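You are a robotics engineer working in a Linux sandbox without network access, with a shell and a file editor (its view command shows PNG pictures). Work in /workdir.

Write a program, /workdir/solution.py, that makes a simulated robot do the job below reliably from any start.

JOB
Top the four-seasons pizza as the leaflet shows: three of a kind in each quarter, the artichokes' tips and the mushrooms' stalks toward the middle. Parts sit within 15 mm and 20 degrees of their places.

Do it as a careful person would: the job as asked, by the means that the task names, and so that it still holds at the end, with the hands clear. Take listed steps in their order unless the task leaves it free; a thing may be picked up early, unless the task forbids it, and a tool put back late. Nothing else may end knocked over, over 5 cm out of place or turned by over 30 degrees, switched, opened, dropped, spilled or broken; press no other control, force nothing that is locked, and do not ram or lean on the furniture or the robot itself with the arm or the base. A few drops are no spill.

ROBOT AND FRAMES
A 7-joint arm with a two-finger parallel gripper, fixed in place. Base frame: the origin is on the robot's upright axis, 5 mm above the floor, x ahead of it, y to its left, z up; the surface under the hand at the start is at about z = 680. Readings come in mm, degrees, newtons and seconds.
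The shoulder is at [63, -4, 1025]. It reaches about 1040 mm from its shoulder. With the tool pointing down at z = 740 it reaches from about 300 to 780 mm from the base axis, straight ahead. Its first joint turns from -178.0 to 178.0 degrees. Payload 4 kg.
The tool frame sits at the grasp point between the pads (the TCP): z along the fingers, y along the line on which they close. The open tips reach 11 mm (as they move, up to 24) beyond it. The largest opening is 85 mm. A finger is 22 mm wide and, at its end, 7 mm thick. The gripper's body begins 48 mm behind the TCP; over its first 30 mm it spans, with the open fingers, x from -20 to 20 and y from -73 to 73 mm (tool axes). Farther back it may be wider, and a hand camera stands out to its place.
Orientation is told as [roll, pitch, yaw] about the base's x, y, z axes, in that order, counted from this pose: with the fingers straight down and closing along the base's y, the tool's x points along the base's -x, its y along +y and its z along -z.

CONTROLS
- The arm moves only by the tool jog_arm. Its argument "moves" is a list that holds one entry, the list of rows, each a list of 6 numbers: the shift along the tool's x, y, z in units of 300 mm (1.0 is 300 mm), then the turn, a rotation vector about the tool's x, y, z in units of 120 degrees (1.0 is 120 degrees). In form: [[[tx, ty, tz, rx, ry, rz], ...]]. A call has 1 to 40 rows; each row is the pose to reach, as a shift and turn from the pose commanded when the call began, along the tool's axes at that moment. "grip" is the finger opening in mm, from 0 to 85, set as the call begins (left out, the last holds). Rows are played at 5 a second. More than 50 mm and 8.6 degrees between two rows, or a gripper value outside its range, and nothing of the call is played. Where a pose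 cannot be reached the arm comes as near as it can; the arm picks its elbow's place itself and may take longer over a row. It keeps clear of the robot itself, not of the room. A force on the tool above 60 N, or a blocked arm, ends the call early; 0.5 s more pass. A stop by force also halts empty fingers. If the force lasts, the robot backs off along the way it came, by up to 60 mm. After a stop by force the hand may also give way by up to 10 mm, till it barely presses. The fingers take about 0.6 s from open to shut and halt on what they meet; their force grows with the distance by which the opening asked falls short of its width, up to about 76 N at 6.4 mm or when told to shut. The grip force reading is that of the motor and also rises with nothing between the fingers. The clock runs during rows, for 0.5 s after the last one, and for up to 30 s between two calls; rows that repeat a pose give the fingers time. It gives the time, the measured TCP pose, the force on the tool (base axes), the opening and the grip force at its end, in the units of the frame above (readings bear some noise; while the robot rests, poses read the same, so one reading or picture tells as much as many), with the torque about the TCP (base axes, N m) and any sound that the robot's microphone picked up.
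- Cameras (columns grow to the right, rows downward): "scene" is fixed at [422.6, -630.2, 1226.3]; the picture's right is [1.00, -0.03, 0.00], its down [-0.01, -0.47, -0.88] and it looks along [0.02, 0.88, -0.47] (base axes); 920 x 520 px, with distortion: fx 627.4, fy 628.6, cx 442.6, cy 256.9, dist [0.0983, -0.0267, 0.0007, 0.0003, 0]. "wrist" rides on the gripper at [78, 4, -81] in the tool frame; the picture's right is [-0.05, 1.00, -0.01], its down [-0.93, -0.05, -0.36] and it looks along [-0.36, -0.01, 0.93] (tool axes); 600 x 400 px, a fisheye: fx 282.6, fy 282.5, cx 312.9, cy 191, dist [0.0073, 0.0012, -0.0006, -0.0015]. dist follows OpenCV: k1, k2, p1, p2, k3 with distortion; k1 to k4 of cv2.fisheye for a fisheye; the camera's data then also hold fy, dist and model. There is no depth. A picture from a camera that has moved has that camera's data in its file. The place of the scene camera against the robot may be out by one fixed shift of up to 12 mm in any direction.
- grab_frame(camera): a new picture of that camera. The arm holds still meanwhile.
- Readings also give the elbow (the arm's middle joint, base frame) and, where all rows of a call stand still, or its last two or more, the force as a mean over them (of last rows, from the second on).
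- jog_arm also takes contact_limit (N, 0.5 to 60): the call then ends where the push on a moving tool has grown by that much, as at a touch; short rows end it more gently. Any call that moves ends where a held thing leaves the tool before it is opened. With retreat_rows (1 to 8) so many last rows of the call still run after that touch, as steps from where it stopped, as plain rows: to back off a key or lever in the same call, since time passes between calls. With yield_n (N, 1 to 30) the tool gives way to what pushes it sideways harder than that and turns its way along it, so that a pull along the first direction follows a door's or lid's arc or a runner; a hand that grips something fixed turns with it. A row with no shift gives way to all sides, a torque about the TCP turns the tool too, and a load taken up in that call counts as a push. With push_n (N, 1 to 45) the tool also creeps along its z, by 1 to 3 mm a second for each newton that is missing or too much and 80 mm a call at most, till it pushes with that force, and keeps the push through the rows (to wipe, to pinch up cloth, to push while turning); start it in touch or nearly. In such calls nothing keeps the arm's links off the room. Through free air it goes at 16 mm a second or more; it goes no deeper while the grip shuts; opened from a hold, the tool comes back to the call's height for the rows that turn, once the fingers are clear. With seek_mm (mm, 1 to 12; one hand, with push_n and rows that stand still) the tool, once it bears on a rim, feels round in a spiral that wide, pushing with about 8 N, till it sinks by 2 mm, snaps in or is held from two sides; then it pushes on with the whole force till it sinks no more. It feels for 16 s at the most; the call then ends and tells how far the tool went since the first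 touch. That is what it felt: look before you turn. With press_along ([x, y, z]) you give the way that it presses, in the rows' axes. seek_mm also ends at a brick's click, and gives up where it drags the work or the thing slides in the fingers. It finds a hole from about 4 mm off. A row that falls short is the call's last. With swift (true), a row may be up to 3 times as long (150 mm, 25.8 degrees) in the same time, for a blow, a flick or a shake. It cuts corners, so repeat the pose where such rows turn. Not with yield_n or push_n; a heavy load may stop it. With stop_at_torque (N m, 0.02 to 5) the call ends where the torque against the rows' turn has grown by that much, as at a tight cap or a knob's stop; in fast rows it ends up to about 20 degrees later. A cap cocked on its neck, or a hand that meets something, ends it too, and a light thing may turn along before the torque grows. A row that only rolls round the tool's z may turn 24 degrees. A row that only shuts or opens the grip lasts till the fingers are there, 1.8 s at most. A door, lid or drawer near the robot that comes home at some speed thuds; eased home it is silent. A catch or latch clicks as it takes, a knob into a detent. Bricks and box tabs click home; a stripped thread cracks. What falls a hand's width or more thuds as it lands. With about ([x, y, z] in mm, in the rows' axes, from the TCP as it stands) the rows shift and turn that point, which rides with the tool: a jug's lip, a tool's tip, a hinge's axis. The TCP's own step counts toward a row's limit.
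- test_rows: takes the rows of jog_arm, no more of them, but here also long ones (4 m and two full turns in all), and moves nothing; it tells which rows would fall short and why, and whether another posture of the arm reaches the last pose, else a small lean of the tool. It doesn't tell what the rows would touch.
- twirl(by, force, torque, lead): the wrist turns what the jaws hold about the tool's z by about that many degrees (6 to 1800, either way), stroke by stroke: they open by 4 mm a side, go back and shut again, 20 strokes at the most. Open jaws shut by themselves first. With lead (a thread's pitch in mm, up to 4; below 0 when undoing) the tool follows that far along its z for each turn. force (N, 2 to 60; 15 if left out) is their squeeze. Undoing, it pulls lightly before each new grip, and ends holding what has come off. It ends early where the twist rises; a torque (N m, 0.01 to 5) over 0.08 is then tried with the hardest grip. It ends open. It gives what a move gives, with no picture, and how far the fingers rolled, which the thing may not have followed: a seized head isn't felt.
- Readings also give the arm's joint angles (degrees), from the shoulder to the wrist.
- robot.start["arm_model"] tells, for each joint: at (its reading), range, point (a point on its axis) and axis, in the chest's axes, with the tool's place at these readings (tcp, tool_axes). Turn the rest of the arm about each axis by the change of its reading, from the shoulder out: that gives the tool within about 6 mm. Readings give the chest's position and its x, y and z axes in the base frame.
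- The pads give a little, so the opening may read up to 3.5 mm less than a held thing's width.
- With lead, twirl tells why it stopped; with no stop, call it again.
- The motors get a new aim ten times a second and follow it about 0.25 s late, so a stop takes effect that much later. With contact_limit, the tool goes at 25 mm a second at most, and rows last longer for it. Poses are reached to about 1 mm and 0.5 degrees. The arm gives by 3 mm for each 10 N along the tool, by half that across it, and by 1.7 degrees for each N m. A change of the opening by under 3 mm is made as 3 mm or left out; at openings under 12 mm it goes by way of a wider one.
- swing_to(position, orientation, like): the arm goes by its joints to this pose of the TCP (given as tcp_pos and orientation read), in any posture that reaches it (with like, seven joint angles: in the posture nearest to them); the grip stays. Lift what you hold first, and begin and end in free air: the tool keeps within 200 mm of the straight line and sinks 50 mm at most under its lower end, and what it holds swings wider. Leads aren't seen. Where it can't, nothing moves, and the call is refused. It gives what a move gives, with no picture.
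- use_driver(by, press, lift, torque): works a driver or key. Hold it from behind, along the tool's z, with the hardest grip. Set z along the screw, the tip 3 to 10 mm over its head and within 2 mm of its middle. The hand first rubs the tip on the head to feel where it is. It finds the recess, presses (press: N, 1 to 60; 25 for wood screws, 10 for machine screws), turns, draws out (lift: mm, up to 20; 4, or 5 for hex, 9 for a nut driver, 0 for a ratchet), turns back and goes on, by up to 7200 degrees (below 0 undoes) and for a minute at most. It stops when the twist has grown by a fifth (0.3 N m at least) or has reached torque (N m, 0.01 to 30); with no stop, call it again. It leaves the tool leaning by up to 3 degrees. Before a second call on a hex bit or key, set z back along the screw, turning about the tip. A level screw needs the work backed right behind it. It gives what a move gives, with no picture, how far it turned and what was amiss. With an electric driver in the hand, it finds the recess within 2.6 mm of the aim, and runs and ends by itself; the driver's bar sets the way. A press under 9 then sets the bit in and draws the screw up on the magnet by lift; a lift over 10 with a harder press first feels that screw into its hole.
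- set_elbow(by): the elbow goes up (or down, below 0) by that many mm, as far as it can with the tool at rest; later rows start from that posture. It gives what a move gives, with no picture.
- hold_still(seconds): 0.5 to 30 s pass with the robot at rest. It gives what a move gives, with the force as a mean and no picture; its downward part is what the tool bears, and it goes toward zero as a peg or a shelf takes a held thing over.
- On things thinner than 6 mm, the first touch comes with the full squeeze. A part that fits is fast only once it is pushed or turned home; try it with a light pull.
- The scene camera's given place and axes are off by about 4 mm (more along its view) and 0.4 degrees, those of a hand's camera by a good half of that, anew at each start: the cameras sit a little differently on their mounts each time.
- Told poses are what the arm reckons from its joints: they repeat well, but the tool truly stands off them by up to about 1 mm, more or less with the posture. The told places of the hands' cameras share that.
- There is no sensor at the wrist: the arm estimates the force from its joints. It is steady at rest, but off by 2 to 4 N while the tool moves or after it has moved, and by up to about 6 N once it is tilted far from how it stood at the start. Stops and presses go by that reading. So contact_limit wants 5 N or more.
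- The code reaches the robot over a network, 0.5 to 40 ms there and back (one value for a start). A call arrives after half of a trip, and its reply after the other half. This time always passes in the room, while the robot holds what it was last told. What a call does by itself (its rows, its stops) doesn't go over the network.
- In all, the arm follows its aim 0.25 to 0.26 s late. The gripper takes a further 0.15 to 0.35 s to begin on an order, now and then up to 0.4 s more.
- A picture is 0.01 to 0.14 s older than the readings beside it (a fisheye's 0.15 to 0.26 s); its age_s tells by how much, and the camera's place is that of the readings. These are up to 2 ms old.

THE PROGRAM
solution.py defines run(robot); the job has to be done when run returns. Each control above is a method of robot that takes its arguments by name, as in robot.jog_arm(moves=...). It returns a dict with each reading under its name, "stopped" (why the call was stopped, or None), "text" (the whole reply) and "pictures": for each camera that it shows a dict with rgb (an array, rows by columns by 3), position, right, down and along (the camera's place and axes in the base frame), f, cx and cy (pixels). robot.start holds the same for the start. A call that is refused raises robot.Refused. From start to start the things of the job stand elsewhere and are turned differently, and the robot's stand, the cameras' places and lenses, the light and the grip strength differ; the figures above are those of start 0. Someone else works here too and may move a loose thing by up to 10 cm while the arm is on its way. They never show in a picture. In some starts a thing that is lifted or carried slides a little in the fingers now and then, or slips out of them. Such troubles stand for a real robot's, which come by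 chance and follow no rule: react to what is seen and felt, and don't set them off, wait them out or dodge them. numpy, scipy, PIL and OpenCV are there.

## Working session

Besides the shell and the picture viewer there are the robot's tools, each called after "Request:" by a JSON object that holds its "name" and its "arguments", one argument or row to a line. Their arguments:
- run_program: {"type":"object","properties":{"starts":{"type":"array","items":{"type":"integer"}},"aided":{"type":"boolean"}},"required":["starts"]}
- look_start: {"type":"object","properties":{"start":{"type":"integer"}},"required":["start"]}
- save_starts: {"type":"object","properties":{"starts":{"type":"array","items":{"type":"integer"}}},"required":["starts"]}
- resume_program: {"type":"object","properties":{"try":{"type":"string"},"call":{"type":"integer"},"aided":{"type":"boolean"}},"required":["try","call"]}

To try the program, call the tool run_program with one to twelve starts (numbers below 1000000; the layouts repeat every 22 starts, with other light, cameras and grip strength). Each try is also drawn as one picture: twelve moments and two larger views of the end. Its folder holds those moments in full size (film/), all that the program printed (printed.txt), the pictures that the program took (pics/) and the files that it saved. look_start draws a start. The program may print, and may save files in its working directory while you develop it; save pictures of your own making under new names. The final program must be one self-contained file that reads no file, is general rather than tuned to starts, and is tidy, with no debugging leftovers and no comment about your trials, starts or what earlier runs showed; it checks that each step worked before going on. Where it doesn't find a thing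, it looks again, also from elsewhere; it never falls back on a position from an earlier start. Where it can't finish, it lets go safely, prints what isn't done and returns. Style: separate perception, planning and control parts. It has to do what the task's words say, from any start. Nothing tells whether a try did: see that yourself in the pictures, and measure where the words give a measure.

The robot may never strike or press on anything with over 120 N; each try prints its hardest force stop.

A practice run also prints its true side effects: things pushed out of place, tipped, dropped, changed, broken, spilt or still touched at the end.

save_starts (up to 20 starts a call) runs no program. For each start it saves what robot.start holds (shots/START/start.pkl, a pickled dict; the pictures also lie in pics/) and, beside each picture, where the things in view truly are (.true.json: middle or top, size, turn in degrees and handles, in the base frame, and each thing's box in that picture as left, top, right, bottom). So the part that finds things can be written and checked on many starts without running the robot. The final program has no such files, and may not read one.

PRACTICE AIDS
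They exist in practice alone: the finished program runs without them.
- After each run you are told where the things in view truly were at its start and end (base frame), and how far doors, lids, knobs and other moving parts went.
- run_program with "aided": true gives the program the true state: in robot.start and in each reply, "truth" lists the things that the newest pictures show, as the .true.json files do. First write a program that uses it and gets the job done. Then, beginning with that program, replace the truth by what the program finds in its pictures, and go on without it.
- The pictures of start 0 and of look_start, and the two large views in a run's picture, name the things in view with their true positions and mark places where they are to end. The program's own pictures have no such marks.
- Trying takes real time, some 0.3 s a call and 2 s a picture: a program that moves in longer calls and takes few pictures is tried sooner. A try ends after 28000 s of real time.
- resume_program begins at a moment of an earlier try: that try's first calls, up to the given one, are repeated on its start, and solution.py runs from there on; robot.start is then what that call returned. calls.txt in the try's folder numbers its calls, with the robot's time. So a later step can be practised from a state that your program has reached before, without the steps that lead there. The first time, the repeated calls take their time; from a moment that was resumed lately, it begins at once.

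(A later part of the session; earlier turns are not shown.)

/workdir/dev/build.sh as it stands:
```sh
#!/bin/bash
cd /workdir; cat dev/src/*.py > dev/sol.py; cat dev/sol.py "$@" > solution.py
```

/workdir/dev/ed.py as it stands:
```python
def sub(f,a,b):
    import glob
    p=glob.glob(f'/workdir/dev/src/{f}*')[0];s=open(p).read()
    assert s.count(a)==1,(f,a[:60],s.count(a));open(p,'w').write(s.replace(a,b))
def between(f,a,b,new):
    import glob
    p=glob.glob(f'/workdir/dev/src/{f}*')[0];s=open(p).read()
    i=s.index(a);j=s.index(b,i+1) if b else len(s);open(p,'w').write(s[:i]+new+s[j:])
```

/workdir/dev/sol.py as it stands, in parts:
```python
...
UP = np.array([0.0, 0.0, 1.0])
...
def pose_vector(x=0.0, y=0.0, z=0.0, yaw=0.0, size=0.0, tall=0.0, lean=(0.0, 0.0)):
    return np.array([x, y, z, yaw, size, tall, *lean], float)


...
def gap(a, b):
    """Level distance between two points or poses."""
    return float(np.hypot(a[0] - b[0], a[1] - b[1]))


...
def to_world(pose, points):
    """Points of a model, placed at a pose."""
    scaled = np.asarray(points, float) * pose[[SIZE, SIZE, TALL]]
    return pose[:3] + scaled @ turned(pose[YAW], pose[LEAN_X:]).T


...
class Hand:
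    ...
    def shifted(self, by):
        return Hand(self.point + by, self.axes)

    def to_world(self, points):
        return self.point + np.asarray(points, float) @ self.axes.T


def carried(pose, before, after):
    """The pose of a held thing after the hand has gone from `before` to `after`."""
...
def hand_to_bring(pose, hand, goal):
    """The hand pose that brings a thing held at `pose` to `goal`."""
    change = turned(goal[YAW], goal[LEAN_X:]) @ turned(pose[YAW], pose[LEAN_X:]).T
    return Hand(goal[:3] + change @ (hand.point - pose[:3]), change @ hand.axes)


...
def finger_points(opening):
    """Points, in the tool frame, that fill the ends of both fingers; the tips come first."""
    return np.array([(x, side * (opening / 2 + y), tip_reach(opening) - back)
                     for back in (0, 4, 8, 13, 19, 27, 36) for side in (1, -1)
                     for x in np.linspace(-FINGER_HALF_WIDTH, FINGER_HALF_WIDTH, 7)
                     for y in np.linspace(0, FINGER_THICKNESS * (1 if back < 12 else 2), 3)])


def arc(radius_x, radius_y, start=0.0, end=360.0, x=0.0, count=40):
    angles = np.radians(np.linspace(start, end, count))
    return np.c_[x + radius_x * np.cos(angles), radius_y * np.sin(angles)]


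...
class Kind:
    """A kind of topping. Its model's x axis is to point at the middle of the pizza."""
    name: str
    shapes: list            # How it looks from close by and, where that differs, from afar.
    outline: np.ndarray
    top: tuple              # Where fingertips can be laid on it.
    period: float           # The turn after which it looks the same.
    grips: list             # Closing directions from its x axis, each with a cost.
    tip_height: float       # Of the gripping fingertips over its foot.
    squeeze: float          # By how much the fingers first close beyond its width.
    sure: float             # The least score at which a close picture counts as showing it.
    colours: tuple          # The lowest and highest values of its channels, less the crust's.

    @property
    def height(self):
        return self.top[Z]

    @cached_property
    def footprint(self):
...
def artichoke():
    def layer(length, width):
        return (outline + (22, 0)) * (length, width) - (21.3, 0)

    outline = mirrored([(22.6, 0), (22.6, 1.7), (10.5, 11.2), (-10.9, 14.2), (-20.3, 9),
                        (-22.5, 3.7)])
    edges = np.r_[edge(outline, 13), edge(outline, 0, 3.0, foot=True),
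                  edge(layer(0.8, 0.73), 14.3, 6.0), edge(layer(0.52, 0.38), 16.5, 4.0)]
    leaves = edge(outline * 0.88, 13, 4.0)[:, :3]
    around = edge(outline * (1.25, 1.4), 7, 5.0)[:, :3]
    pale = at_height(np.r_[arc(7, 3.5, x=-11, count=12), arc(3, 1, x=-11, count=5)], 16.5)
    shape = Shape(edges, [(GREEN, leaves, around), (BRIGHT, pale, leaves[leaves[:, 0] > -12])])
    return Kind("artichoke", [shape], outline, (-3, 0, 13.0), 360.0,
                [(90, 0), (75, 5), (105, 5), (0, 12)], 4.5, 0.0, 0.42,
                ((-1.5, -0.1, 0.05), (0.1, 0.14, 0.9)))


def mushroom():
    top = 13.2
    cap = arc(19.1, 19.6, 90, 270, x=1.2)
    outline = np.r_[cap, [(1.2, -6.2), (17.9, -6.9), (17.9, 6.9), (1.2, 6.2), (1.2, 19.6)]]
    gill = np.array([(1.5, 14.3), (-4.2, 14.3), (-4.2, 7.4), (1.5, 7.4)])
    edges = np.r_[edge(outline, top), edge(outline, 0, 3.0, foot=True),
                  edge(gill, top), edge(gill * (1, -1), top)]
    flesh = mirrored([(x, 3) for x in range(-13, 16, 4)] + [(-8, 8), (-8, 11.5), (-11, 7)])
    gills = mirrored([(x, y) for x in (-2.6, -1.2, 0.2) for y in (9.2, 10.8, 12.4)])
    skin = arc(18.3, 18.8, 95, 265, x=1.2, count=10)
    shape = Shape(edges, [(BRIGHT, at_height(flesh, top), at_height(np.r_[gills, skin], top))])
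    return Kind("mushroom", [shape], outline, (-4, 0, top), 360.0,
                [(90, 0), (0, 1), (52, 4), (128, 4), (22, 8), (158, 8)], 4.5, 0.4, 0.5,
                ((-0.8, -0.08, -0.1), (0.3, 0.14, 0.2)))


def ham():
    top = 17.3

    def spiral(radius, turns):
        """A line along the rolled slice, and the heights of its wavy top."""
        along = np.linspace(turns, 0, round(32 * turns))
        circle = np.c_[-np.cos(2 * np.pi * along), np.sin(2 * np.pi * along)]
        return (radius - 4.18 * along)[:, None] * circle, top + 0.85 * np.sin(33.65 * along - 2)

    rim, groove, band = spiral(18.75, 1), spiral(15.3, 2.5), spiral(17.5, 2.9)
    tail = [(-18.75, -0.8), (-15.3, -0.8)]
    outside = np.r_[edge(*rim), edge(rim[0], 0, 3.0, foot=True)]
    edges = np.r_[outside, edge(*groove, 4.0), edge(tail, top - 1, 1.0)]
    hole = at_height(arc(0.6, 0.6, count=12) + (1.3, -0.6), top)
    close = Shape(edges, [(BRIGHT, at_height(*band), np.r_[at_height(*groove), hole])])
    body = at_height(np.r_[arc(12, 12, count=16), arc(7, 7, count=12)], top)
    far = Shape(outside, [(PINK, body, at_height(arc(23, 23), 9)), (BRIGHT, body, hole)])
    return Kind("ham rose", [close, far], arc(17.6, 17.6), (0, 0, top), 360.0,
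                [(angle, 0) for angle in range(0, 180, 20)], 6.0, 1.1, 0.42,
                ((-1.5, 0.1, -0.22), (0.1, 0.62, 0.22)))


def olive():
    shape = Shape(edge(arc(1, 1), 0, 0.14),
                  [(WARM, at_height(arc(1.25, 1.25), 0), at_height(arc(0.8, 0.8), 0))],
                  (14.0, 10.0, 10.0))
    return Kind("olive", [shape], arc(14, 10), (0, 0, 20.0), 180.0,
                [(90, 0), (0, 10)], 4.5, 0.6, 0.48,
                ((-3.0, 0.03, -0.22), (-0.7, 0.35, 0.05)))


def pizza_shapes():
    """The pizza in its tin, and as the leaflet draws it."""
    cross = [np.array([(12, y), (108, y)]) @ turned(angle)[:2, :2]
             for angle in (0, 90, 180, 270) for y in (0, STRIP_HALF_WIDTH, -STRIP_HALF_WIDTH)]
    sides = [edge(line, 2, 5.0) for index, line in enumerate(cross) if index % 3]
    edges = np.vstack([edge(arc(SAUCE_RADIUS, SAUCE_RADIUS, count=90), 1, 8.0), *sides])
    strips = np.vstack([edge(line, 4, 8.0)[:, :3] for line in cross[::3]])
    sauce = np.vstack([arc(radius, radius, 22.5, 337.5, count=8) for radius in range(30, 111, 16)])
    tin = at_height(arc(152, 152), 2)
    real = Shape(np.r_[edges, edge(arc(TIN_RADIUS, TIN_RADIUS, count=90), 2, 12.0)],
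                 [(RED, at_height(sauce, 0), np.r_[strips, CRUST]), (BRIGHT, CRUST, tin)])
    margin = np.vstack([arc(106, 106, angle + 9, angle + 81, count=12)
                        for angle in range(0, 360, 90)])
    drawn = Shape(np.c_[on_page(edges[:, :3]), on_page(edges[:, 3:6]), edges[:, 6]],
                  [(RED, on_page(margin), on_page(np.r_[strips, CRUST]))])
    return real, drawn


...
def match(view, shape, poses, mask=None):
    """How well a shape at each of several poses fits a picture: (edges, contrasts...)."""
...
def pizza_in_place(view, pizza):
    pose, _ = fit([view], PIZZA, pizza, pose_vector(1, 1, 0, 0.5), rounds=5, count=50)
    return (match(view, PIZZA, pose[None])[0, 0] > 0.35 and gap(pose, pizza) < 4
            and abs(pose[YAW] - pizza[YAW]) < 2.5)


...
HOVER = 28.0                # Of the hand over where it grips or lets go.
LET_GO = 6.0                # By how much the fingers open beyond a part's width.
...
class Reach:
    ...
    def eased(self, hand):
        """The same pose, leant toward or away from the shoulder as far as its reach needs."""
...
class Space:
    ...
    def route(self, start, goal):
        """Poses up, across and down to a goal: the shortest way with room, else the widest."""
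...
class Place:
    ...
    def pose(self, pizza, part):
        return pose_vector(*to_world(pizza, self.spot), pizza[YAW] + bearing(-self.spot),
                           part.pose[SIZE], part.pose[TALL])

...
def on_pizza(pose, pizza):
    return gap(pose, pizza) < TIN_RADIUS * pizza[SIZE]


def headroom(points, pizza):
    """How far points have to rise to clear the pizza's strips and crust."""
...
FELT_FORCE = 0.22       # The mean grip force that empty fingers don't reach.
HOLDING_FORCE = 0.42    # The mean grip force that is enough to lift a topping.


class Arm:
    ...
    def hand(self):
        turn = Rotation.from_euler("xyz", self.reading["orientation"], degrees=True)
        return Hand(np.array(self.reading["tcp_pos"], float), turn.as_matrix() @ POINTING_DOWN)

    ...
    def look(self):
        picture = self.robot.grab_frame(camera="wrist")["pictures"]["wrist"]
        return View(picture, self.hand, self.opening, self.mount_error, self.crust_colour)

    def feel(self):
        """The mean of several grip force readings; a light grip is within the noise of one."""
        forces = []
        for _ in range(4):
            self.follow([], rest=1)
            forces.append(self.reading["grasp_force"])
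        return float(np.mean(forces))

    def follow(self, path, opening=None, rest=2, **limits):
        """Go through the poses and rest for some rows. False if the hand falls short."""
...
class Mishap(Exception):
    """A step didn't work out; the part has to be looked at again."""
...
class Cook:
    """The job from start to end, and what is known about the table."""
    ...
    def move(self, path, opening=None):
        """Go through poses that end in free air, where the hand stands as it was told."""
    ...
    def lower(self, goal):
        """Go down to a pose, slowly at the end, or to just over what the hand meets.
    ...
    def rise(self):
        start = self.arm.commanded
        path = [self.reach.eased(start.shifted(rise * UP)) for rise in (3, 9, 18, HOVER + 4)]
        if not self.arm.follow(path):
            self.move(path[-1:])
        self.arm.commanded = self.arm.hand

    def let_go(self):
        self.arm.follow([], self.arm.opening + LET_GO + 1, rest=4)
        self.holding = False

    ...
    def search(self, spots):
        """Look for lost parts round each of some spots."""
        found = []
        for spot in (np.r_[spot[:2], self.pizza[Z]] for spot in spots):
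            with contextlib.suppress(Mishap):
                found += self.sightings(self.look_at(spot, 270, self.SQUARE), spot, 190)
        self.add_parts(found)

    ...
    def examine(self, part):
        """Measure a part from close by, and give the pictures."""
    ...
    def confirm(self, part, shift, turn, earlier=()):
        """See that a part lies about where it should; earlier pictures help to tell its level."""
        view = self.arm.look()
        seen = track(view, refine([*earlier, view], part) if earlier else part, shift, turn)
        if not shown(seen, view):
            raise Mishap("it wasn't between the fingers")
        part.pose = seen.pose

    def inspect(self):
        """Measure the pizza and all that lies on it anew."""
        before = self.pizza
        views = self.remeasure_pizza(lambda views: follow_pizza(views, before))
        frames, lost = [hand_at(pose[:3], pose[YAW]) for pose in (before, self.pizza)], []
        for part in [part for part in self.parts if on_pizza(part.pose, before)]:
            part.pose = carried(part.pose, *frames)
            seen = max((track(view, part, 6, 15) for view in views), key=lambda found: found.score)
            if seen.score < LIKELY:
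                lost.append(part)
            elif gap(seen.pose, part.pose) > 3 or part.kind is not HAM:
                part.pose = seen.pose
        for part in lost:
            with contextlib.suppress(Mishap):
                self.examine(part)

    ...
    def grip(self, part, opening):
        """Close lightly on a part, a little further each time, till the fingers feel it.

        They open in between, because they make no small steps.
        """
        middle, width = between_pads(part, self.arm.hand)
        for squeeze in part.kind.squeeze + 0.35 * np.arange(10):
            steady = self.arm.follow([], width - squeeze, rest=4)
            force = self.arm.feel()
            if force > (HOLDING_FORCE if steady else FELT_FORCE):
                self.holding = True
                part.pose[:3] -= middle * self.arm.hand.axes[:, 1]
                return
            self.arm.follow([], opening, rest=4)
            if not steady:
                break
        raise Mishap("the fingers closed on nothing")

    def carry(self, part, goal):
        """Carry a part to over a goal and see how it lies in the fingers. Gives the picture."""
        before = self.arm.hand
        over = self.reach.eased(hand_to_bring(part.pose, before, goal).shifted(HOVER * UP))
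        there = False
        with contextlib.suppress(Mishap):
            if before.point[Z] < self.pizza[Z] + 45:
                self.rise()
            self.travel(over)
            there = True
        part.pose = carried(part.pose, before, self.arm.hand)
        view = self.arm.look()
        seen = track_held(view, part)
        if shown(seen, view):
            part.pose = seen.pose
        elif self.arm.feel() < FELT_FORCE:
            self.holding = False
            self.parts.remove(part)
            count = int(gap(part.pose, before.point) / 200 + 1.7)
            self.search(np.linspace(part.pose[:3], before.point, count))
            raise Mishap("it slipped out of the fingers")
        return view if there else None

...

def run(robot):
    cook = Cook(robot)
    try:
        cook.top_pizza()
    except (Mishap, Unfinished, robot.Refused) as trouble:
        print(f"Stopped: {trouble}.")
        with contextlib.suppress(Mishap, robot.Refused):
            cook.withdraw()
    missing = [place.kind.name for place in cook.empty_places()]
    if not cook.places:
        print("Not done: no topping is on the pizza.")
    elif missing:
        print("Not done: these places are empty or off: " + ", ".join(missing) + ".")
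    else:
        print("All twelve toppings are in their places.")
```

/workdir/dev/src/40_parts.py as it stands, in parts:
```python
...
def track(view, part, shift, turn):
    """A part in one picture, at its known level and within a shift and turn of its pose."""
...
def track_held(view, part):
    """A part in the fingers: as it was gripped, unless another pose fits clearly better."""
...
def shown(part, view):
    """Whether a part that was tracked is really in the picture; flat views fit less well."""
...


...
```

```bash
cd /workdir; grep -n "slipped" runs/023_start28/log.txt; n=$(grep -n "slipped" runs/023_start28/log.txt | cut -d: -f1); sed -n $((n-22)),$((n+6))p runs/023_start28/log.txt | cut -c1-130; sed -n 398,418p runs/026_start100/calls.txt | tr '\n' ';'; sed -n 432,470p runs/026_start100/calls.txt | tr '\n' ';'
```

```text
227:PRINT mushroom: it slipped out of the fingers
  feel 36.0 36.4 0.05 0.1 0.0 0.0 0.1
    t378/481 at [511.2, 264.4, 741.4] y-143 l0 off 0.1 0.0 w51.8/52.4 g0.1 F[-0.1, 1.0, 0.1] j[32, 50, 3, 90, -4, 40, 9]  
    t380/483 at [511.2, 264.4, 741.7] y-143 l0 off 0.4 0.0 w35.7/35.5 g0.1 F[-0.3, 0.7, 1.0] j[32, 50, 3, 90, -4, 40, 9]  
  feel 35.7 35.5 0.05 0.1 0.0 0.1 0.0
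    t385/487 at [511.2, 264.4, 741.6] y-143 l0 off 0.3 0.0 w51.8/52.4 g0.0 F[-0.3, 0.6, 0.1] j[32, 50, 3, 90, -4, 40, 9]  
    t386/489 at [511.2, 264.4, 741.7] y-143 l0 off 0.4 0.0 w35.3/35.5 g0.1 F[-0.3, 0.7, 0.3] j[32, 50, 3, 90, -4, 40, 9]  
  feel 35.3 35.5 0.05 0.1 0.1 0.0 0.0
    t391/493 at [511.3, 264.4, 741.3] y-143 l0 off 0.1 0.0 w51.8/52.4 g0.0 F[0.0, 0.1, 0.2] j[32, 50, 3, 90, -4, 40, 9]  
    t393/494 at [511.3, 264.4, 741.4] y-143 l0 off 0.2 0.0 w35.0/35.5 g0.0 F[0.2, -0.3, 0.6] j[32, 50, 3, 90, -4, 40, 9]  
  feel 35.0 35.5 0.00 0.0 0.0 0.0 0.0
    t398/499 at [511.4, 264.3, 741.5] y-143 l0 off 0.3 0.5 w51.8/52.4 g0.1 F[0.3, -0.6, 0.2] j[31, 50, 2, 90, -4, 39, 10]  
    t399/500 at [511.3, 264.3, 741.7] y-143 l1 off 0.4 0.4 w34.6/34.3 g0.3 F[0.0, -0.6, 1.0] j[31, 50, 2, 90, -4, 39, 10]  
  feel 34.6 34.3 0.50 0.5 0.5 0.2 0.8
    t404/504 at [510.7, 263.9, 773.1] y-143 l0 off 0.7 0.5 w34.6/34.3 g0.0 F[0.2, 1.3, -1.6] j[31, 46, 3, 89, -4, 43, 10]  
    t408/507 at [317.4, 579.4, 774.0] y-68 l0 off 1.8 0.3 w34.6/34.3 g0.0 F[0.1, 0.8, 0.2] j[60, 60, -14, 59, 13, 61, 38]  
  track[82] 0.1s mush [328.3, 572.3, 740.1, -76.0] [0.97, 0.95, -0.11, -0.26] s0.39 err [9.3, 46.3] z26.1 yaw-30 tilt1
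  feel 34.6 34.3 0.08 0.1 0.0 0.1 0.1
    t414/511 at [443.8, 203.3, 895.6] y-103 l0 off 0.6 0.2 w34.6/34.3 g0.1 F[-0.5, 1.0, -1.2] j[22, 27, -7, 101, 4, 51, 44]  
    t416/513 at [551.1, 177.7, 894.8] y-103 l0 off 0.3 0.2 w34.6/34.3 g0.0 F[-0.4, 0.6, -1.0] j[15, 37, -7, 83, 5, 59, 52]  
    t417/515 at [576.9, 284.7, 894.3] y-104 l0 off 0.8 0.5 w34.6/34.3 g0.0 F[0.1, 0.5, 0.2] j[26, 45, -5, 66, 4, 68, 44]  
    t419/517 at [468.8, 309.1, 894.8] y-103 l0 off 1.3 0.1 w34.6/34.3 g0.0 F[0.0, 0.5, -0.7] j[33, 35, -6, 85, 4, 58, 36]  
  find_parts[86] 1.9s mush [504.7, 262.0, 707.8, 216.0] [0.97, 0.95, 0.0, 0.0] s0.75 err [-1.3, 1.0] z-0.2 yaw0 tilt1
PRINT mushroom: it slipped out of the fingers
    t423/522 at [452.4, 231.9, 806.6] y-110 l0 off 1.0 0.2 w34.6/34.3 g0.1 F[-0.2, 1.7, 0.0] j[27, 37, -4, 102, 4, 39, 35]  
    t425/525 at [526.8, 204.5, 805.0] y-110 l0 off 0.8 0.2 w34.6/34.3 g0.1 F[-1.4, 0.2, -0.3] j[20, 42, -5, 91, 5, 45, 42]  
  measure_part[88] 0.8s mush [504.9, 262.0, 707.5, 215.9] [0.97, 0.95, 0.0, 0.0] s0.82 err [-1.1, 1.0] z-0.5 yaw-0 tilt1
  plan_transfer[88] 0.2s [90.0, 0.0, -5.0, 51.9, 0.0, 28.3] HEM
    t430/530 at [508.3, 264.9, 773.4] y-144 l0 off 1.4 0.5 w50.0/50.3 g0.0 F[-0.4, 0.4, 0.0] j[32, 46, 3, 90, -4, 42, 9]  
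  track[89] 0.0s mush [505.3, 261.4, 707.4, 216.2] [0.97, 0.95, 0.0, 0.0] s0.82 err [-0.7, 0.4] z-0.6 yaw0 tilt1
398 578.4 s grab_frame;399 580.1 s jog_arm;400 580.2 s grab_frame;401 583.3 s jog_arm;402 583.4 s grab_frame;403 585.1 s jog_arm;404 585.1 s grab_frame;405 587.4 s jog_arm;406 587.5 s grab_frame;407 589.2 s jog_arm;408 589.3 s grab_frame;409 591.0 s jog_arm;410 591.1 s grab_frame;411 592.9 s jog_arm;412 592.9 s grab_frame;413 596.9 s jog_arm;414 597.0 s grab_frame;415 599.7 s jog_arm;416 599.8 s grab_frame;417 607.0 s jog_arm;418 609.4 s jog_arm;432 645.6 s jog_arm;433 648.2 s jog_arm;434 648.2 s grab_frame;435 650.9 s jog_arm;436 651.0 s grab_frame;437 658.4 s jog_arm;438 661.0 s jog_arm;439 661.0 s grab_frame;440 663.8 s jog_arm;441 663.8 s grab_frame;442 671.4 s jog_arm;443 674.0 s jog_arm;444 674.0 s grab_frame;445 676.7 s jog_arm;446 676.8 s grab_frame;447 684.2 s jog_arm;448 686.8 s jog_arm;449 686.8 s grab_frame;450 689.6 s jog_arm;451 689.6 s grab_frame;452 697.4 s jog_arm;453 700.2 s jog_arm;454 700.2 s grab_frame;455 703.1 s jog_arm;456 703.2 s grab_frame;457 710.6 s jog_arm;458 713.4 s jog_arm;459 713.4 s grab_frame;460 716.4 s jog_arm;461 716.4 s grab_frame;462 723.9 s jog_arm;463 726.7 s jog_arm;464 726.7 s grab_frame;465 729.6 s jog_arm;466 729.7 s grab_frame;467 737.1 s jog_arm;468 739.9 s jog_arm;469 739.9 s grab_frame;470 742.7 s jog_arm;
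```

```bash
cd /workdir; cat > dev/t_force2.py <<'E'
import glob,re,sys,collections,numpy as np
S=collections.defaultdict(list)
for f in sorted(glob.glob('runs/'+sys.argv[1]+'/log.txt')):
    kind=None;seq=[]
    for l in open(f):
        m=re.match(r'  (?:track|measure_part)\[\d+\] \S+ (\w+)',l)
        if m:
            if seq:S[kind].append(seq)
            kind=m[1];seq=[]
        if l.startswith('  feel'):seq.append(float(l.split()[3]))
for k in('oliv','arti'):
    print(k,collections.Counter(map(len,S[k])));print(sorted(tuple(s[-2:]) for s in S[k] if len(s)>1 and s[-2]>.17))
    print('max',sorted((s for s in S[k]),key=lambda s:-s[-1])[:6])
E
python3 dev/t_force2.py '02*'
```

```text
oliv Counter({1: 86, 2: 20, 3: 4, 5: 1, 6: 1})
[(0.23, 2.1), (0.25, 1.4), (0.25, 1.67), (0.25, 2.38), (0.28, 2.6), (0.3, 1.7), (0.32, 3.42), (0.35, 1.95), (0.38, 1.75)]
max [[4.57], [0.32, 3.42], [3.15], [2.85], [0.08, 2.62], [0.28, 2.6]]
arti Counter({1: 78, 2: 21, 3: 5, 4: 4})
[(0.18, 1.48), (0.2, 2.07), (0.2, 2.15), (0.27, 3.08), (0.28, 1.8), (0.38, 0.55), (0.38, 2.25), (0.38, 2.65), (0.4, 1.62)]
max [[3.72], [0.08, 0.03, 3.2], [0.27, 3.08], [0.12, 2.67], [0.38, 2.65], [0.12, 2.38]]
```

```bash
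cd /workdir; python3 - <<'E'
import sys;sys.path.insert(0,'/workdir/dev')
from ed import *
sub('10','''    sure: float    ''','''    hold: float             # The mean grip force that is enough to carry it.
    sure: float    ''')
between('10','    return Kind("artichoke"','def mushroom','''    return Kind("artichoke", [shape], outline, top=(-3, 0, 13.0), period=360.0,
                grips=[(90, 0), (75, 5), (105, 5), (0, 12)],
                tip_height=4.5, squeeze=0.0, hold=0.55,
                sure=0.42, colours=((-1.5, -0.1, 0.05), (0.1, 0.14, 0.9)))


''')
between('10','    return Kind("mushroom"','def ham','''    return Kind("mushroom", [shape], outline, top=(-4, 0, top), period=360.0,
                grips=[(90, 0), (0, 1), (52, 4), (128, 4), (22, 8), (158, 8)],
                tip_height=4.5, squeeze=0.4, hold=0.52,
                sure=0.5, colours=((-0.8, -0.08, -0.1), (0.3, 0.14, 0.2)))


''')
between('10','    return Kind("ham rose"','def olive','''    return Kind("ham rose", [close, far], arc(17.6, 17.6), top=(0, 0, top), period=360.0,
                grips=[(angle, 0) for angle in range(0, 180, 20)],
                tip_height=6.0, squeeze=1.1, hold=0.42,
                sure=0.42, colours=((-1.5, 0.1, -0.22), (0.1, 0.62, 0.22)))


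''')
between('10','    return Kind("olive"','def pizza_shapes','''    return Kind("olive", [shape], arc(14, 10), top=(0, 0, 20.0), period=180.0,
                grips=[(90, 0), (0, 10)],
                tip_height=4.5, squeeze=0.6, hold=0.8,
                sure=0.48, colours=((-3.0, 0.03, -0.22), (-0.7, 0.35, 0.05)))


''')
sub('70','''HOLDING_FORCE = 0.42    # The mean grip force that is enough to lift a topping.
''','')
sub('80','HOLDING_FORCE if steady','part.kind.hold if steady')
E
cat dev/hook_log.py > dev/hook_drop.py; cat >> dev/hook_drop.py <<'E'


_carry=Cook.carry;_N={}
def carry(self,part,goal):
    k=part.kind.name;_N[k]=_N.get(k,0)+1
    if _N[k]==2:
        rnd=np.random.default_rng(int(abs(part.pose[0])));share=rnd.choice([0.35,0.6,0.8,0.92]);tr=self.travel
        def travel(g,opening=None):
            del self.travel
            path=self.space.route(self.arm.commanded,g);i=max(1,int(len(path)*share))
            self.move(path[:i]);w=self.arm.opening-0.4;print('drop',k,share,self.arm.hand.point.round())
            self.arm.follow([],w+6,rest=5);self.arm.follow([],w,rest=4);tr(g)
        self.travel=travel
    return _carry(self,part,goal)
Cook.carry=carry
E
bash dev/build.sh dev/hook_drop.py; python3 -c "import solution"
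```

```text
(no output)
```

Request:
{"name": "run_program", "arguments": {
  "starts": [42,43,44,45],
  "aided": true
}}

```text
start 42: the program ran to its end; ended at 784 s after 548 calls; force stops 0; side effects: none; picture: runs/028_start42/film.png
truly, at the start (base frame, mm): artichoke quarter middle [501.0, -609.0, 676.0], turned -71.0 degrees; artichoke quarter middle [767.0, 46.0, 676.0], turned 40.0 degrees; artichoke quarter middle [675.0, 98.0, 676.0], turned 99.0 degrees; mushroom slice middle [18.0, -564.0, 675.0], turned -120.0 degrees; mushroom slice middle [209.0, -457.0, 679.0], turned -116.0 degrees; mushroom slice middle [460.0, 73.0, 675.0], turned -103.0 degrees; ham rose middle [66.0, -535.0, 677.0], turned -36.0 degrees; ham rose middle [180.0, -587.0, 681.0], turned -25.0 degrees; ham rose middle [348.0, -753.0, 677.0], turned 176.0 degrees; olive middle [772.0, -59.0, 679.0], turned -66.0 degrees; olive middle [531.0, 54.0, 683.0], turned 131.0 degrees; olive middle [684.0, -145.0, 679.0], turned 96.0 degrees; mushroom dish middle [267.0, -488.0, 677.0], turned -117.0 degrees; ham dish middle [231.0, -651.0, 677.0], turned 57.0 degrees
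truly, at the end (base frame, mm): artichoke quarter middle [399.0, -348.0, 686.0], turned 84.0 degrees; artichoke quarter middle [427.0, -383.0, 686.0], turned 107.0 degrees; artichoke quarter middle [366.0, -377.0, 686.0], turned 60.0 degrees; mushroom slice middle [443.0, -313.0, 686.0], turned 174.0 degrees; mushroom slice middle [471.0, -347.0, 686.0], turned 150.0 degrees; mushroom slice middle [476.0, -286.0, 686.0], turned -163.0 degrees; ham rose middle [441.0, -242.0, 688.0], turned -123.0 degrees; ham rose middle [381.0, -236.0, 688.0], turned -74.0 degrees; ham rose middle [408.0, -270.0, 688.0], turned -101.0 degrees; olive middle [332.0, -327.0, 689.0], turned -170.0 degrees; olive middle [336.0, -272.0, 689.0], turned 160.0 degrees; olive middle [365.0, -304.0, 689.0], turned -14.0 degrees; pizza base middle [405.0, -309.0, 682.0], turned -141.0 degrees; pizza tin middle [405.0, -309.0, 677.0], turned -141.0 degrees; mushroom dish middle [267.0, -488.0, 677.0], turned -117.0 degrees; pizza leaflet middle [707.0, -374.0, 805.0], turned -121.0 degrees
All twelve toppings are in their places.

start 43: the program ran to its end; ended at 840 s after 606 calls; force stops 0; side effects: none; picture: runs/028_start43/film.png
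truly, at the start (base frame, mm): artichoke quarter middle [488.0, 292.0, 674.0], turned 126.0 degrees; artichoke quarter middle [749.0, -134.0, 670.0], turned 139.0 degrees; artichoke quarter middle [403.0, 239.0, 670.0], turned 101.0 degrees; mushroom slice middle [643.0, -111.0, 674.0], turned -37.0 degrees; mushroom slice middle [447.0, -180.0, 670.0], turned -108.0 degrees; mushroom slice middle [350.0, 500.0, 670.0], turned -89.0 degrees; ham rose middle [539.0, 587.0, 672.0], turned -113.0 degrees; ham rose middle [439.0, 403.0, 676.0], turned 100.0 degrees; ham rose middle [470.0, -289.0, 672.0], turned -116.0 degrees; olive middle [672.0, 408.0, 673.0], turned -21.0 degrees; olive middle [770.0, 12.0, 673.0], turned 89.0 degrees; olive middle [599.0, -321.0, 673.0], turned 8.0 degrees; mushroom dish middle [599.0, -122.0, 671.0], turned -74.0 degrees; pizza base middle [572.0, 98.0, 677.0], turned -60.0 degrees; pizza tin middle [572.0, 98.0, 671.0], turned -60.0 degrees; olive dish middle [616.0, -253.0, 671.0], turned -81.0 degrees
truly, at the end (base frame, mm): artichoke quarter middle [652.0, 110.0, 681.0], turned -171.0 degrees; artichoke quarter middle [613.0, 88.0, 681.0], turned 165.0 degrees; artichoke quarter middle [634.0, 49.0, 681.0], turned 141.0 degrees; mushroom slice middle [561.0, 177.0, 681.0], turned -81.0 degrees; mushroom slice middle [622.0, 160.0, 681.0], turned -129.0 degrees; mushroom slice middle [582.0, 139.0, 681.0], turned -105.0 degrees; ham rose middle [532.0, 108.0, 683.0], turned -15.0 degrees; ham rose middle [492.0, 85.0, 683.0], turned 6.0 degrees; ham rose middle [509.0, 147.0, 683.0], turned -39.0 degrees; olive middle [584.0, 18.0, 685.0], turned -86.0 degrees; olive middle [561.0, 56.0, 685.0], turned 69.0 degrees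; olive middle [522.0, 34.0, 685.0], turned -122.0 degrees; pizza base middle [572.0, 98.0, 677.0], turned -60.0 degrees; pizza tin middle [572.0, 98.0, 671.0], turned -60.0 degrees; artichoke dish middle [530.0, 318.0, 671.0], turned -76.0 degrees; mushroom dish middle [600.0, -124.0, 671.0], turned -75.0 degrees
All twelve toppings are in their places.

start 44: the program ran to its end; ended at 663 s after 477 calls; force stops 0; side effects: none; picture: runs/028_start44/film.png
truly, at the start (base frame, mm): artichoke quarter middle [165.0, 658.0, 686.0], turned -177.0 degrees; artichoke quarter middle [777.0, 240.0, 686.0], turned 173.0 degrees; artichoke quarter middle [454.0, 690.0, 686.0], turned 10.0 degrees; mushroom slice middle [546.0, 87.0, 690.0], turned -70.0 degrees; mushroom slice middle [345.0, 620.0, 690.0], turned 133.0 degrees; mushroom slice middle [217.0, 414.0, 686.0], turned -35.0 degrees; ham rose middle [499.0, 590.0, 688.0], turned 61.0 degrees; ham rose middle [590.0, 131.0, 692.0], turned -80.0 degrees; ham rose middle [263.0, 618.0, 692.0], turned -31.0 degrees; olive middle [626.0, -107.0, 689.0], turned 114.0 degrees; olive middle [838.0, 166.0, 689.0], turned -148.0 degrees; olive middle [496.0, -20.0, 689.0], turned 141.0 degrees; pizza base middle [486.0, 321.0, 692.0], turned -90.0 degrees; pizza tin middle [486.0, 321.0, 687.0], turned -90.0 degrees; mushroom dish middle [605.0, 134.0, 687.0], turned -53.0 degrees; olive dish middle [701.0, 39.0, 687.0], turned -55.0 degrees
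truly, at the end (base frame, mm): artichoke quarter middle [512.0, 252.0, 697.0], turned 113.0 degrees; artichoke quarter middle [553.0, 292.0, 697.0], turned 164.0 degrees; artichoke quarter middle [513.0, 293.0, 697.0], turned 133.0 degrees; mushroom slice middle [556.0, 348.0, 697.0], turned -157.0 degrees; mushroom slice middle [512.0, 348.0, 697.0], turned -135.0 degrees; mushroom slice middle [514.0, 389.0, 697.0], turned -107.0 degrees; ham rose middle [458.0, 348.0, 699.0], turned -46.0 degrees; ham rose middle [458.0, 390.0, 699.0], turned -70.0 degrees; ham rose middle [417.0, 348.0, 699.0], turned -20.0 degrees; olive middle [455.0, 250.0, 700.0], turned 60.0 degrees; olive middle [458.0, 292.0, 700.0], turned 45.0 degrees; olive middle [416.0, 293.0, 700.0], turned 27.0 degrees; pizza base middle [486.0, 321.0, 692.0], turned -90.0 degrees; pizza tin middle [486.0, 321.0, 687.0], turned -90.0 degrees; mushroom dish middle [605.0, 134.0, 687.0], turned -53.0 degrees; artichoke dish middle [362.0, 491.0, 687.0], turned -55.0 degrees
All twelve toppings are in their places.

start 45: the program ran to its end; ended at 967 s after 694 calls; force stops 0; side effects: none; picture: runs/028_start45/film.png
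truly, at the start (base frame, mm): artichoke quarter middle [370.0, 297.0, 800.0], turned 123.0 degrees; artichoke quarter middle [622.0, 314.0, 796.0], turned 27.0 degrees; artichoke quarter middle [613.0, -432.0, 796.0], turned -64.0 degrees; mushroom slice middle [687.0, 430.0, 795.0], turned -69.0 degrees; mushroom slice middle [296.0, 570.0, 795.0], turned 174.0 degrees; mushroom slice middle [529.0, -177.0, 800.0], turned -140.0 degrees; ham rose middle [692.0, -330.0, 797.0], turned 58.0 degrees; ham rose middle [248.0, 294.0, 797.0], turned 176.0 degrees; ham rose middle [764.0, -253.0, 797.0], turned 67.0 degrees; olive middle [458.0, -428.0, 799.0], turned 20.0 degrees; olive middle [397.0, 612.0, 799.0], turned 65.0 degrees; olive middle [283.0, -163.0, 799.0], turned 41.0 degrees; mushroom dish middle [471.0, -206.0, 797.0], turned -81.0 degrees; pizza base middle [461.0, 58.0, 802.0], turned -33.0 degrees; olive dish middle [488.0, -347.0, 797.0], turned -85.0 degrees; pizza tin middle [461.0, 58.0, 797.0], turned -33.0 degrees
truly, at the end (base frame, mm): artichoke quarter middle [537.0, 42.0, 807.0], turned 169.0 degrees; artichoke quarter middle [523.0, 101.0, 807.0], turned -146.0 degrees; artichoke quarter middle [499.0, 65.0, 807.0], turned -169.0 degrees; mushroom slice middle [451.0, 97.0, 807.0], turned -77.0 degrees; mushroom slice middle [415.0, 120.0, 807.0], turned -54.0 degrees; mushroom slice middle [475.0, 133.0, 807.0], turned -101.0 degrees; ham rose middle [396.0, 10.0, 809.0], turned 33.0 degrees; ham rose middle [382.0, 71.0, 809.0], turned -14.0 degrees; ham rose middle [421.0, 48.0, 809.0], turned 9.0 degrees; olive middle [506.0, -8.0, 810.0], turned -55.0 degrees; olive middle [469.0, 15.0, 810.0], turned 102.0 degrees; olive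 middle [445.0, -21.0, 810.0], turned 80.0 degrees; pizza base middle [461.0, 58.0, 802.0], turned -33.0 degrees; pizza tin middle [461.0, 58.0, 797.0], turned -33.0 degrees; artichoke dish middle [436.0, 314.0, 797.0], turned -84.0 degrees; pizza leaflet middle [768.0, 30.0, 925.0], turned -89.0 degrees
All twelve toppings are in their places.
```

```bash
cd /workdir; for s in 42 43 44 45; do echo == $s; grep -h "PRINT\|RESULT" runs/028_start$s/log.txt | cut -c7-150 | tr '\n' '|'; echo; done
```

```text
== 42
drop artichoke 0.92 [ 428. -387.  740.]|drop mushroom 0.6 [ 471. -147.  742.]|mushroom: it slipped out of the fingers|drop ham rose 0.35 [ 225. -504.  742.]|ham rose: it slipped out of the fingers|ham rose: it wasn't where it had been seen|drop olive 0.92 [ 331. -331.  742.]|All twelve toppings are in their places.| 2/0 1/0 2/1 2/0 2/0 1/1 1/5 1/1 1/4 1/8 5/7 2/9 quarter 0|
== 43
drop artichoke 0.92 [658. 109. 736.]|drop mushroom 0.35 [627. -59. 736.]|mushroom: it slipped out of the fingers|mushroom: it wasn't where it had been seen|drop ham rose 0.35 [ 475. -191.  737.]|ham rose: it slipped out of the fingers|drop olive 0.6 [562.  56. 736.]|All twelve toppings are in their places.| 1/0 1/1 2/1 1/0 1/1 1/1 1/0 2/2 1/1 1/6 1/4 1/6 quarter -0|
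== 44
drop artichoke 0.92 [554. 291. 753.]|drop mushroom 0.8 [476. 394. 754.]|mushroom: it slipped out of the fingers|drop ham rose 0.92 [416. 348. 753.]|ham rose: it slipped out of the fingers|drop olive 0.92 [455. 250. 754.]|olive: it slipped out of the fingers|All twelve toppings are in their places.| 1/2 3/6 2/1 2/0 1/5 1/1 1/1 1/2 0/2 1/0 4/8 1/5 quarter 0|
== 45
artichoke: it wasn't between the fingers|artichoke: it wasn't where it had been seen|drop artichoke 0.6 [564. 186. 863.]|artichoke: it slipped out of the fingers|drop mushroom 0.35 [333. 434. 863.]|mushroom: it slipped out of the fingers|drop ham rose 0.35 [418.  50. 862.]|ham rose: it slipped out of the fingers|drop olive 0.6 [ 488. -161.  862.]|olive: it slipped out of the fingers|All twelve toppings are in their places.| 3/1 4/1 2/0 2/1 3/1 3/0 1/3 2/2 3/3 2/0 2/0t127 2/1 quarter -0|
```

```bash
cd /workdir; for p in "42 artichoke" "42 olive" "43 olive" "44 artichoke"; do set -- $p; n=$(grep -n "drop $2" runs/028_start$1/log.txt | cut -d: -f1); sed -n $((n-1)),$((n+9))p runs/028_start$1/log.txt | sed 's/ j\[.*\]//' | cut -c1-140; echo; done; python3 dev/t_force2.py '028*'
```

```text
    t192/268 at [428.3, -387.0, 739.6] y107 l0 off 2.2 0.4 w25.1/25.5 g2.1 F[0.6, -0.9, 0.9]  
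PRINT drop artichoke 0.92 [ 428. -387.  740.]
    t193/270 at [428.3, -387.0, 739.6] y107 l0 off 0.0 0.0 w31.1/31.2 g0.2 F[0.6, -1.0, 1.0]  
    t195/271 at [428.3, -387.0, 739.6] y107 l0 off 0.0 0.0 w25.1/25.2 g0.2 F[0.6, -0.9, 1.0]  
    t197/272 at [427.0, -386.3, 738.0] y107 l1 off 0.8 0.3 w25.1/25.2 g0.0 F[0.8, -0.3, 0.8]  
  track[55] 0.1s arti [434.4, -396.8, 709.7, 96.1] [0.89, 0.95, -0.26, -0.18] s0.51 err [7.4, -13.8] z29.7 yaw-11 tilt0
  pizza_in_place[55] 0.0s True
    t200/276 at [418.2, -373.3, 714.7] y118 l0 off 4.0 0.4 w25.1/25.2 g0.2 F[-0.4, -0.4, 2.2] STOP stopped in row 11: the force on the tool 
    t202/277 at [416.9, -372.7, 718.2] y118 l0 off 0.6 0.4 w25.1/25.2 g0.1 F[-0.4, -0.6, 0.8]  
    t203/278 at [417.0, -372.5, 715.3] y119 l0 off 0.4 0.3 w25.1/25.2 g0.1 F[-0.7, -0.5, 1.1]  
  LEFT 4.3

    t709/757 at [331.0, -330.8, 741.6] y-163 l0 off 0.2 0.3 w16.9/17.2 g3.0 F[0.9, -0.7, 1.1]  
PRINT drop olive 0.92 [ 331. -331.  742.]
    t711/758 at [331.0, -330.8, 741.6] y-163 l0 off 0.0 0.0 w22.8/22.9 g0.2 F[1.0, -0.7, 1.1]  
    t713/759 at [331.0, -330.8, 741.6] y-163 l0 off 0.0 0.0 w16.8/16.9 g0.0 F[1.0, -0.8, 1.1]  
    t715/760 at [330.8, -331.7, 738.4] y-163 l0 off 0.7 0.4 w16.8/16.9 g0.0 F[1.2, -1.0, 1.3]  
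  track[154] 0.1s oliv [344.6, -330.9, 709.5, 46.3] [0.89, 0.95, 0.12, -0.38] s0.50 err [14.6, 1.1] z29.5 yaw35 tilt0
  pizza_in_place[154] 0.0s True
    t718/765 at [317.9, -325.6, 712.0] y168 l0 off 0.7 0.6 w16.8/16.9 g0.2 F[1.5, -1.7, 2.2]  
    t720/766 at [318.0, -324.9, 711.7] y168 l0 off 0.5 0.3 w23.9/23.7 g0.0 F[1.0, -1.5, 1.4]  
    t722/767 at [318.6, -324.7, 743.3] y168 l0 off 0.7 0.3 w23.9/23.7 g0.0 F[0.7, -0.2, -0.2]  
  track[155] 0.0s oliv [333.9, -327.3, 681.7, 20.7] [0.89, 0.95, -0.49, 0.1] s0.78 err [1.9, -0.3] z1.7 yaw11 tilt0

    t735/796 at [561.5, 56.2, 736.5] y64 l0 off 0.5 0.1 w18.1/18.2 g1.4 F[-4.2, -2.7, -2.3]  
PRINT drop olive 0.6 [562.  56. 736.]
    t737/797 at [561.5, 56.2, 736.6] y64 l0 off 0.1 0.0 w23.8/24.0 g0.0 F[-4.3, -2.7, -2.2]  
    t739/798 at [561.5, 56.2, 736.6] y64 l0 off 0.1 0.0 w17.8/17.9 g0.1 F[-4.2, -2.7, -2.2]  
    t741/799 at [560.7, 55.0, 733.0] y73 l0 off 0.8 0.2 w17.8/17.9 g0.0 F[-4.1, -2.4, -0.4]  
  track[161] 0.1s oliv [557.7, 45.9, 703.8, 78.2] [0.93, 0.95, -0.03, -0.1] s0.54 err [-4.3, -10.1] z28.8 yaw9 tilt0
  pizza_in_place[161] 0.0s True
    t744/803 at [565.4, 66.0, 706.7] y70 l0 off 1.1 0.0 w17.8/18.2 g1.3 F[-2.0, -1.7, 0.4]  
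    t746/804 at [564.9, 65.8, 706.7] y70 l0 off 0.8 0.0 w25.2/25.3 g0.0 F[-1.1, -2.2, -0.9]  
    t748/805 at [565.1, 66.0, 738.4] y70 l0 off 0.8 0.1 w25.2/25.3 g0.0 F[-2.6, -2.8, -1.5]  
  track[162] 0.0s oliv [560.8, 54.9, 676.1, 65.0] [0.93, 0.95, 0.0, 0.0] s0.80 err [-0.2, -1.1] z1.1 yaw-4 tilt0

    t188/273 at [554.0, 290.8, 752.7] y172 l18 off 0.5 0.1 w26.0/25.9 g2.0 F[0.2, -0.9, 1.4]  
PRINT drop artichoke 0.92 [554. 291. 753.]
    t190/274 at [554.0, 290.8, 752.7] y172 l18 off 0.0 0.0 w31.5/32.1 g0.1 F[0.3, -1.0, 1.4]  
    t192/275 at [554.0, 290.8, 752.7] y172 l18 off 0.0 0.0 w25.5/25.9 g0.1 F[0.6, -1.0, 1.2]  
    t194/276 at [553.8, 291.0, 751.7] y172 l18 off 0.7 0.1 w25.5/25.9 g0.1 F[0.3, -1.4, 1.7]  
  track[55] 0.1s arti [561.7, 295.1, 721.4, 142.6] [0.87, 0.95, 0.08, -0.11] s0.63 err [8.7, 3.1] z30.4 yaw-21 tilt0
  pizza_in_place[55] 0.0s True
    t197/279 at [548.2, 286.9, 728.6] y-173 l18 off 4.2 0.3 w25.5/25.9 g0.1 F[1.2, -2.3, 3.9] STOP stopped in row 10: the force on the tool 
    t198/281 at [549.0, 286.7, 731.5] y-172 l18 off 1.5 0.3 w25.5/25.9 g0.1 F[0.6, -1.8, 0.5]  
    t199/282 at [548.2, 285.6, 729.4] y-172 l18 off 0.7 0.2 w25.5/25.9 g0.1 F[-1.7, -1.8, 0.6]  
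  LEFT 4.6

oliv Counter({1: 12, 2: 4, 5: 1})
[(0.27, 1.62), (0.4, 2.55), (0.42, 2.65), (0.7, 2.58)]
max [[7.65], [5.43], [0.42, 2.65], [0.7, 2.58], [0.4, 2.55], [2.02]]
arti Counter({1: 10, 2: 4})
[(0.4, 3.43)]
max [[0.12, 4.03], [0.4, 3.43], [3.2], [2.57], [0.08, 2.0], [1.83]]
```

```bash
cd /workdir; python3 - <<'E'
import sys;sys.path.insert(0,'/workdir/dev')
from ed import *
between('80','    def carry(self, part, goal):','def run(robot)','''    @contextlib.contextmanager
    def carrying(self, part):
        """Keep a held part's pose with the hand while that moves."""
        before = self.arm.hand
        try:
            yield
        finally:
            part.pose = carried(part.pose, before, self.arm.hand)

    def carry(self, part, goal):
        """Carry a part to over a goal and see how it lies in the fingers. Gives the picture."""
        start, there = self.arm.hand, False
        over = self.reach.eased(hand_to_bring(part.pose, start, goal).shifted(HOVER * UP))
        with self.carrying(part), contextlib.suppress(Mishap):
            if start.point[Z] < self.pizza[Z] + 45:
                self.rise()
            self.travel(over)
            there = True
        view = self.arm.look()
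        seen = track_held(view, part)
        if shown(seen, view):
            part.pose = seen.pose
        if self.arm.feel() < FELT_FORCE and not self.rides_along(part):
            self.let_go()
            self.parts.remove(part)
            count = int(gap(part.pose, start.point) / 200 + 1.7)
            self.search(np.linspace(part.pose[:3], start.point, count))
            raise Mishap("it slipped out of the fingers")
        return view if there else None

    def rides_along(self, part):
        """Whether a part shows in the fingers higher up too, and doesn't just lie below them."""
        start = self.arm.commanded
        with self.carrying(part):
            self.rise()
        view = self.arm.look()
        seen = track(view, part, 1.5, 0)
        with self.carrying(part):
            self.move([start])
        return shown(seen, view)

    def set_down(self, part, place, extra_turn):
        inspected = False
        for _ in range(4):
            goal = place.pose(self.pizza, part) + pose_vector(yaw=extra_turn)
            view = self.carry(part, goal)
            if view is not None and (inspected or pizza_in_place(view, self.pizza)):
                break
            if view is not None:
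                inspected = True
                with self.carrying(part):
                    self.inspect(held=part)
        else:
            raise Mishap("its place wasn't reached")

        release = hand_to_bring(part.pose, self.arm.hand, goal)
        fingers = release.to_world(finger_points(self.arm.opening + LET_GO + 1))
        with self.carrying(part):
            self.lower(release.shifted(max(0.8, headroom(fingers, self.pizza)) * UP))
        part.pose[Z] = self.pizza[Z]
        self.let_go()
        self.rise()
        try:
            self.confirm(part, 9, 15)
        except Mishap:
            self.examine(part)


''')
sub('80','def inspect(self):','def inspect(self, held=None):')
sub('80','''        for part in [part for part in self.parts if on_pizza(part.pose, before)]:
            part.pose''','''        for part in self.parts:
            if part is held or not on_pizza(part.pose, before):
                continue
            part.pose''')
E
bash dev/build.sh dev/hook_drop.py; python3 -c "import solution"; grep -n "turns = np.arange" dev/src/40_parts.py
```

```text
93:    turns = np.arange(-min(turn, part.kind.period / 2), min(turn + 1, part.kind.period / 2), 15)
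```

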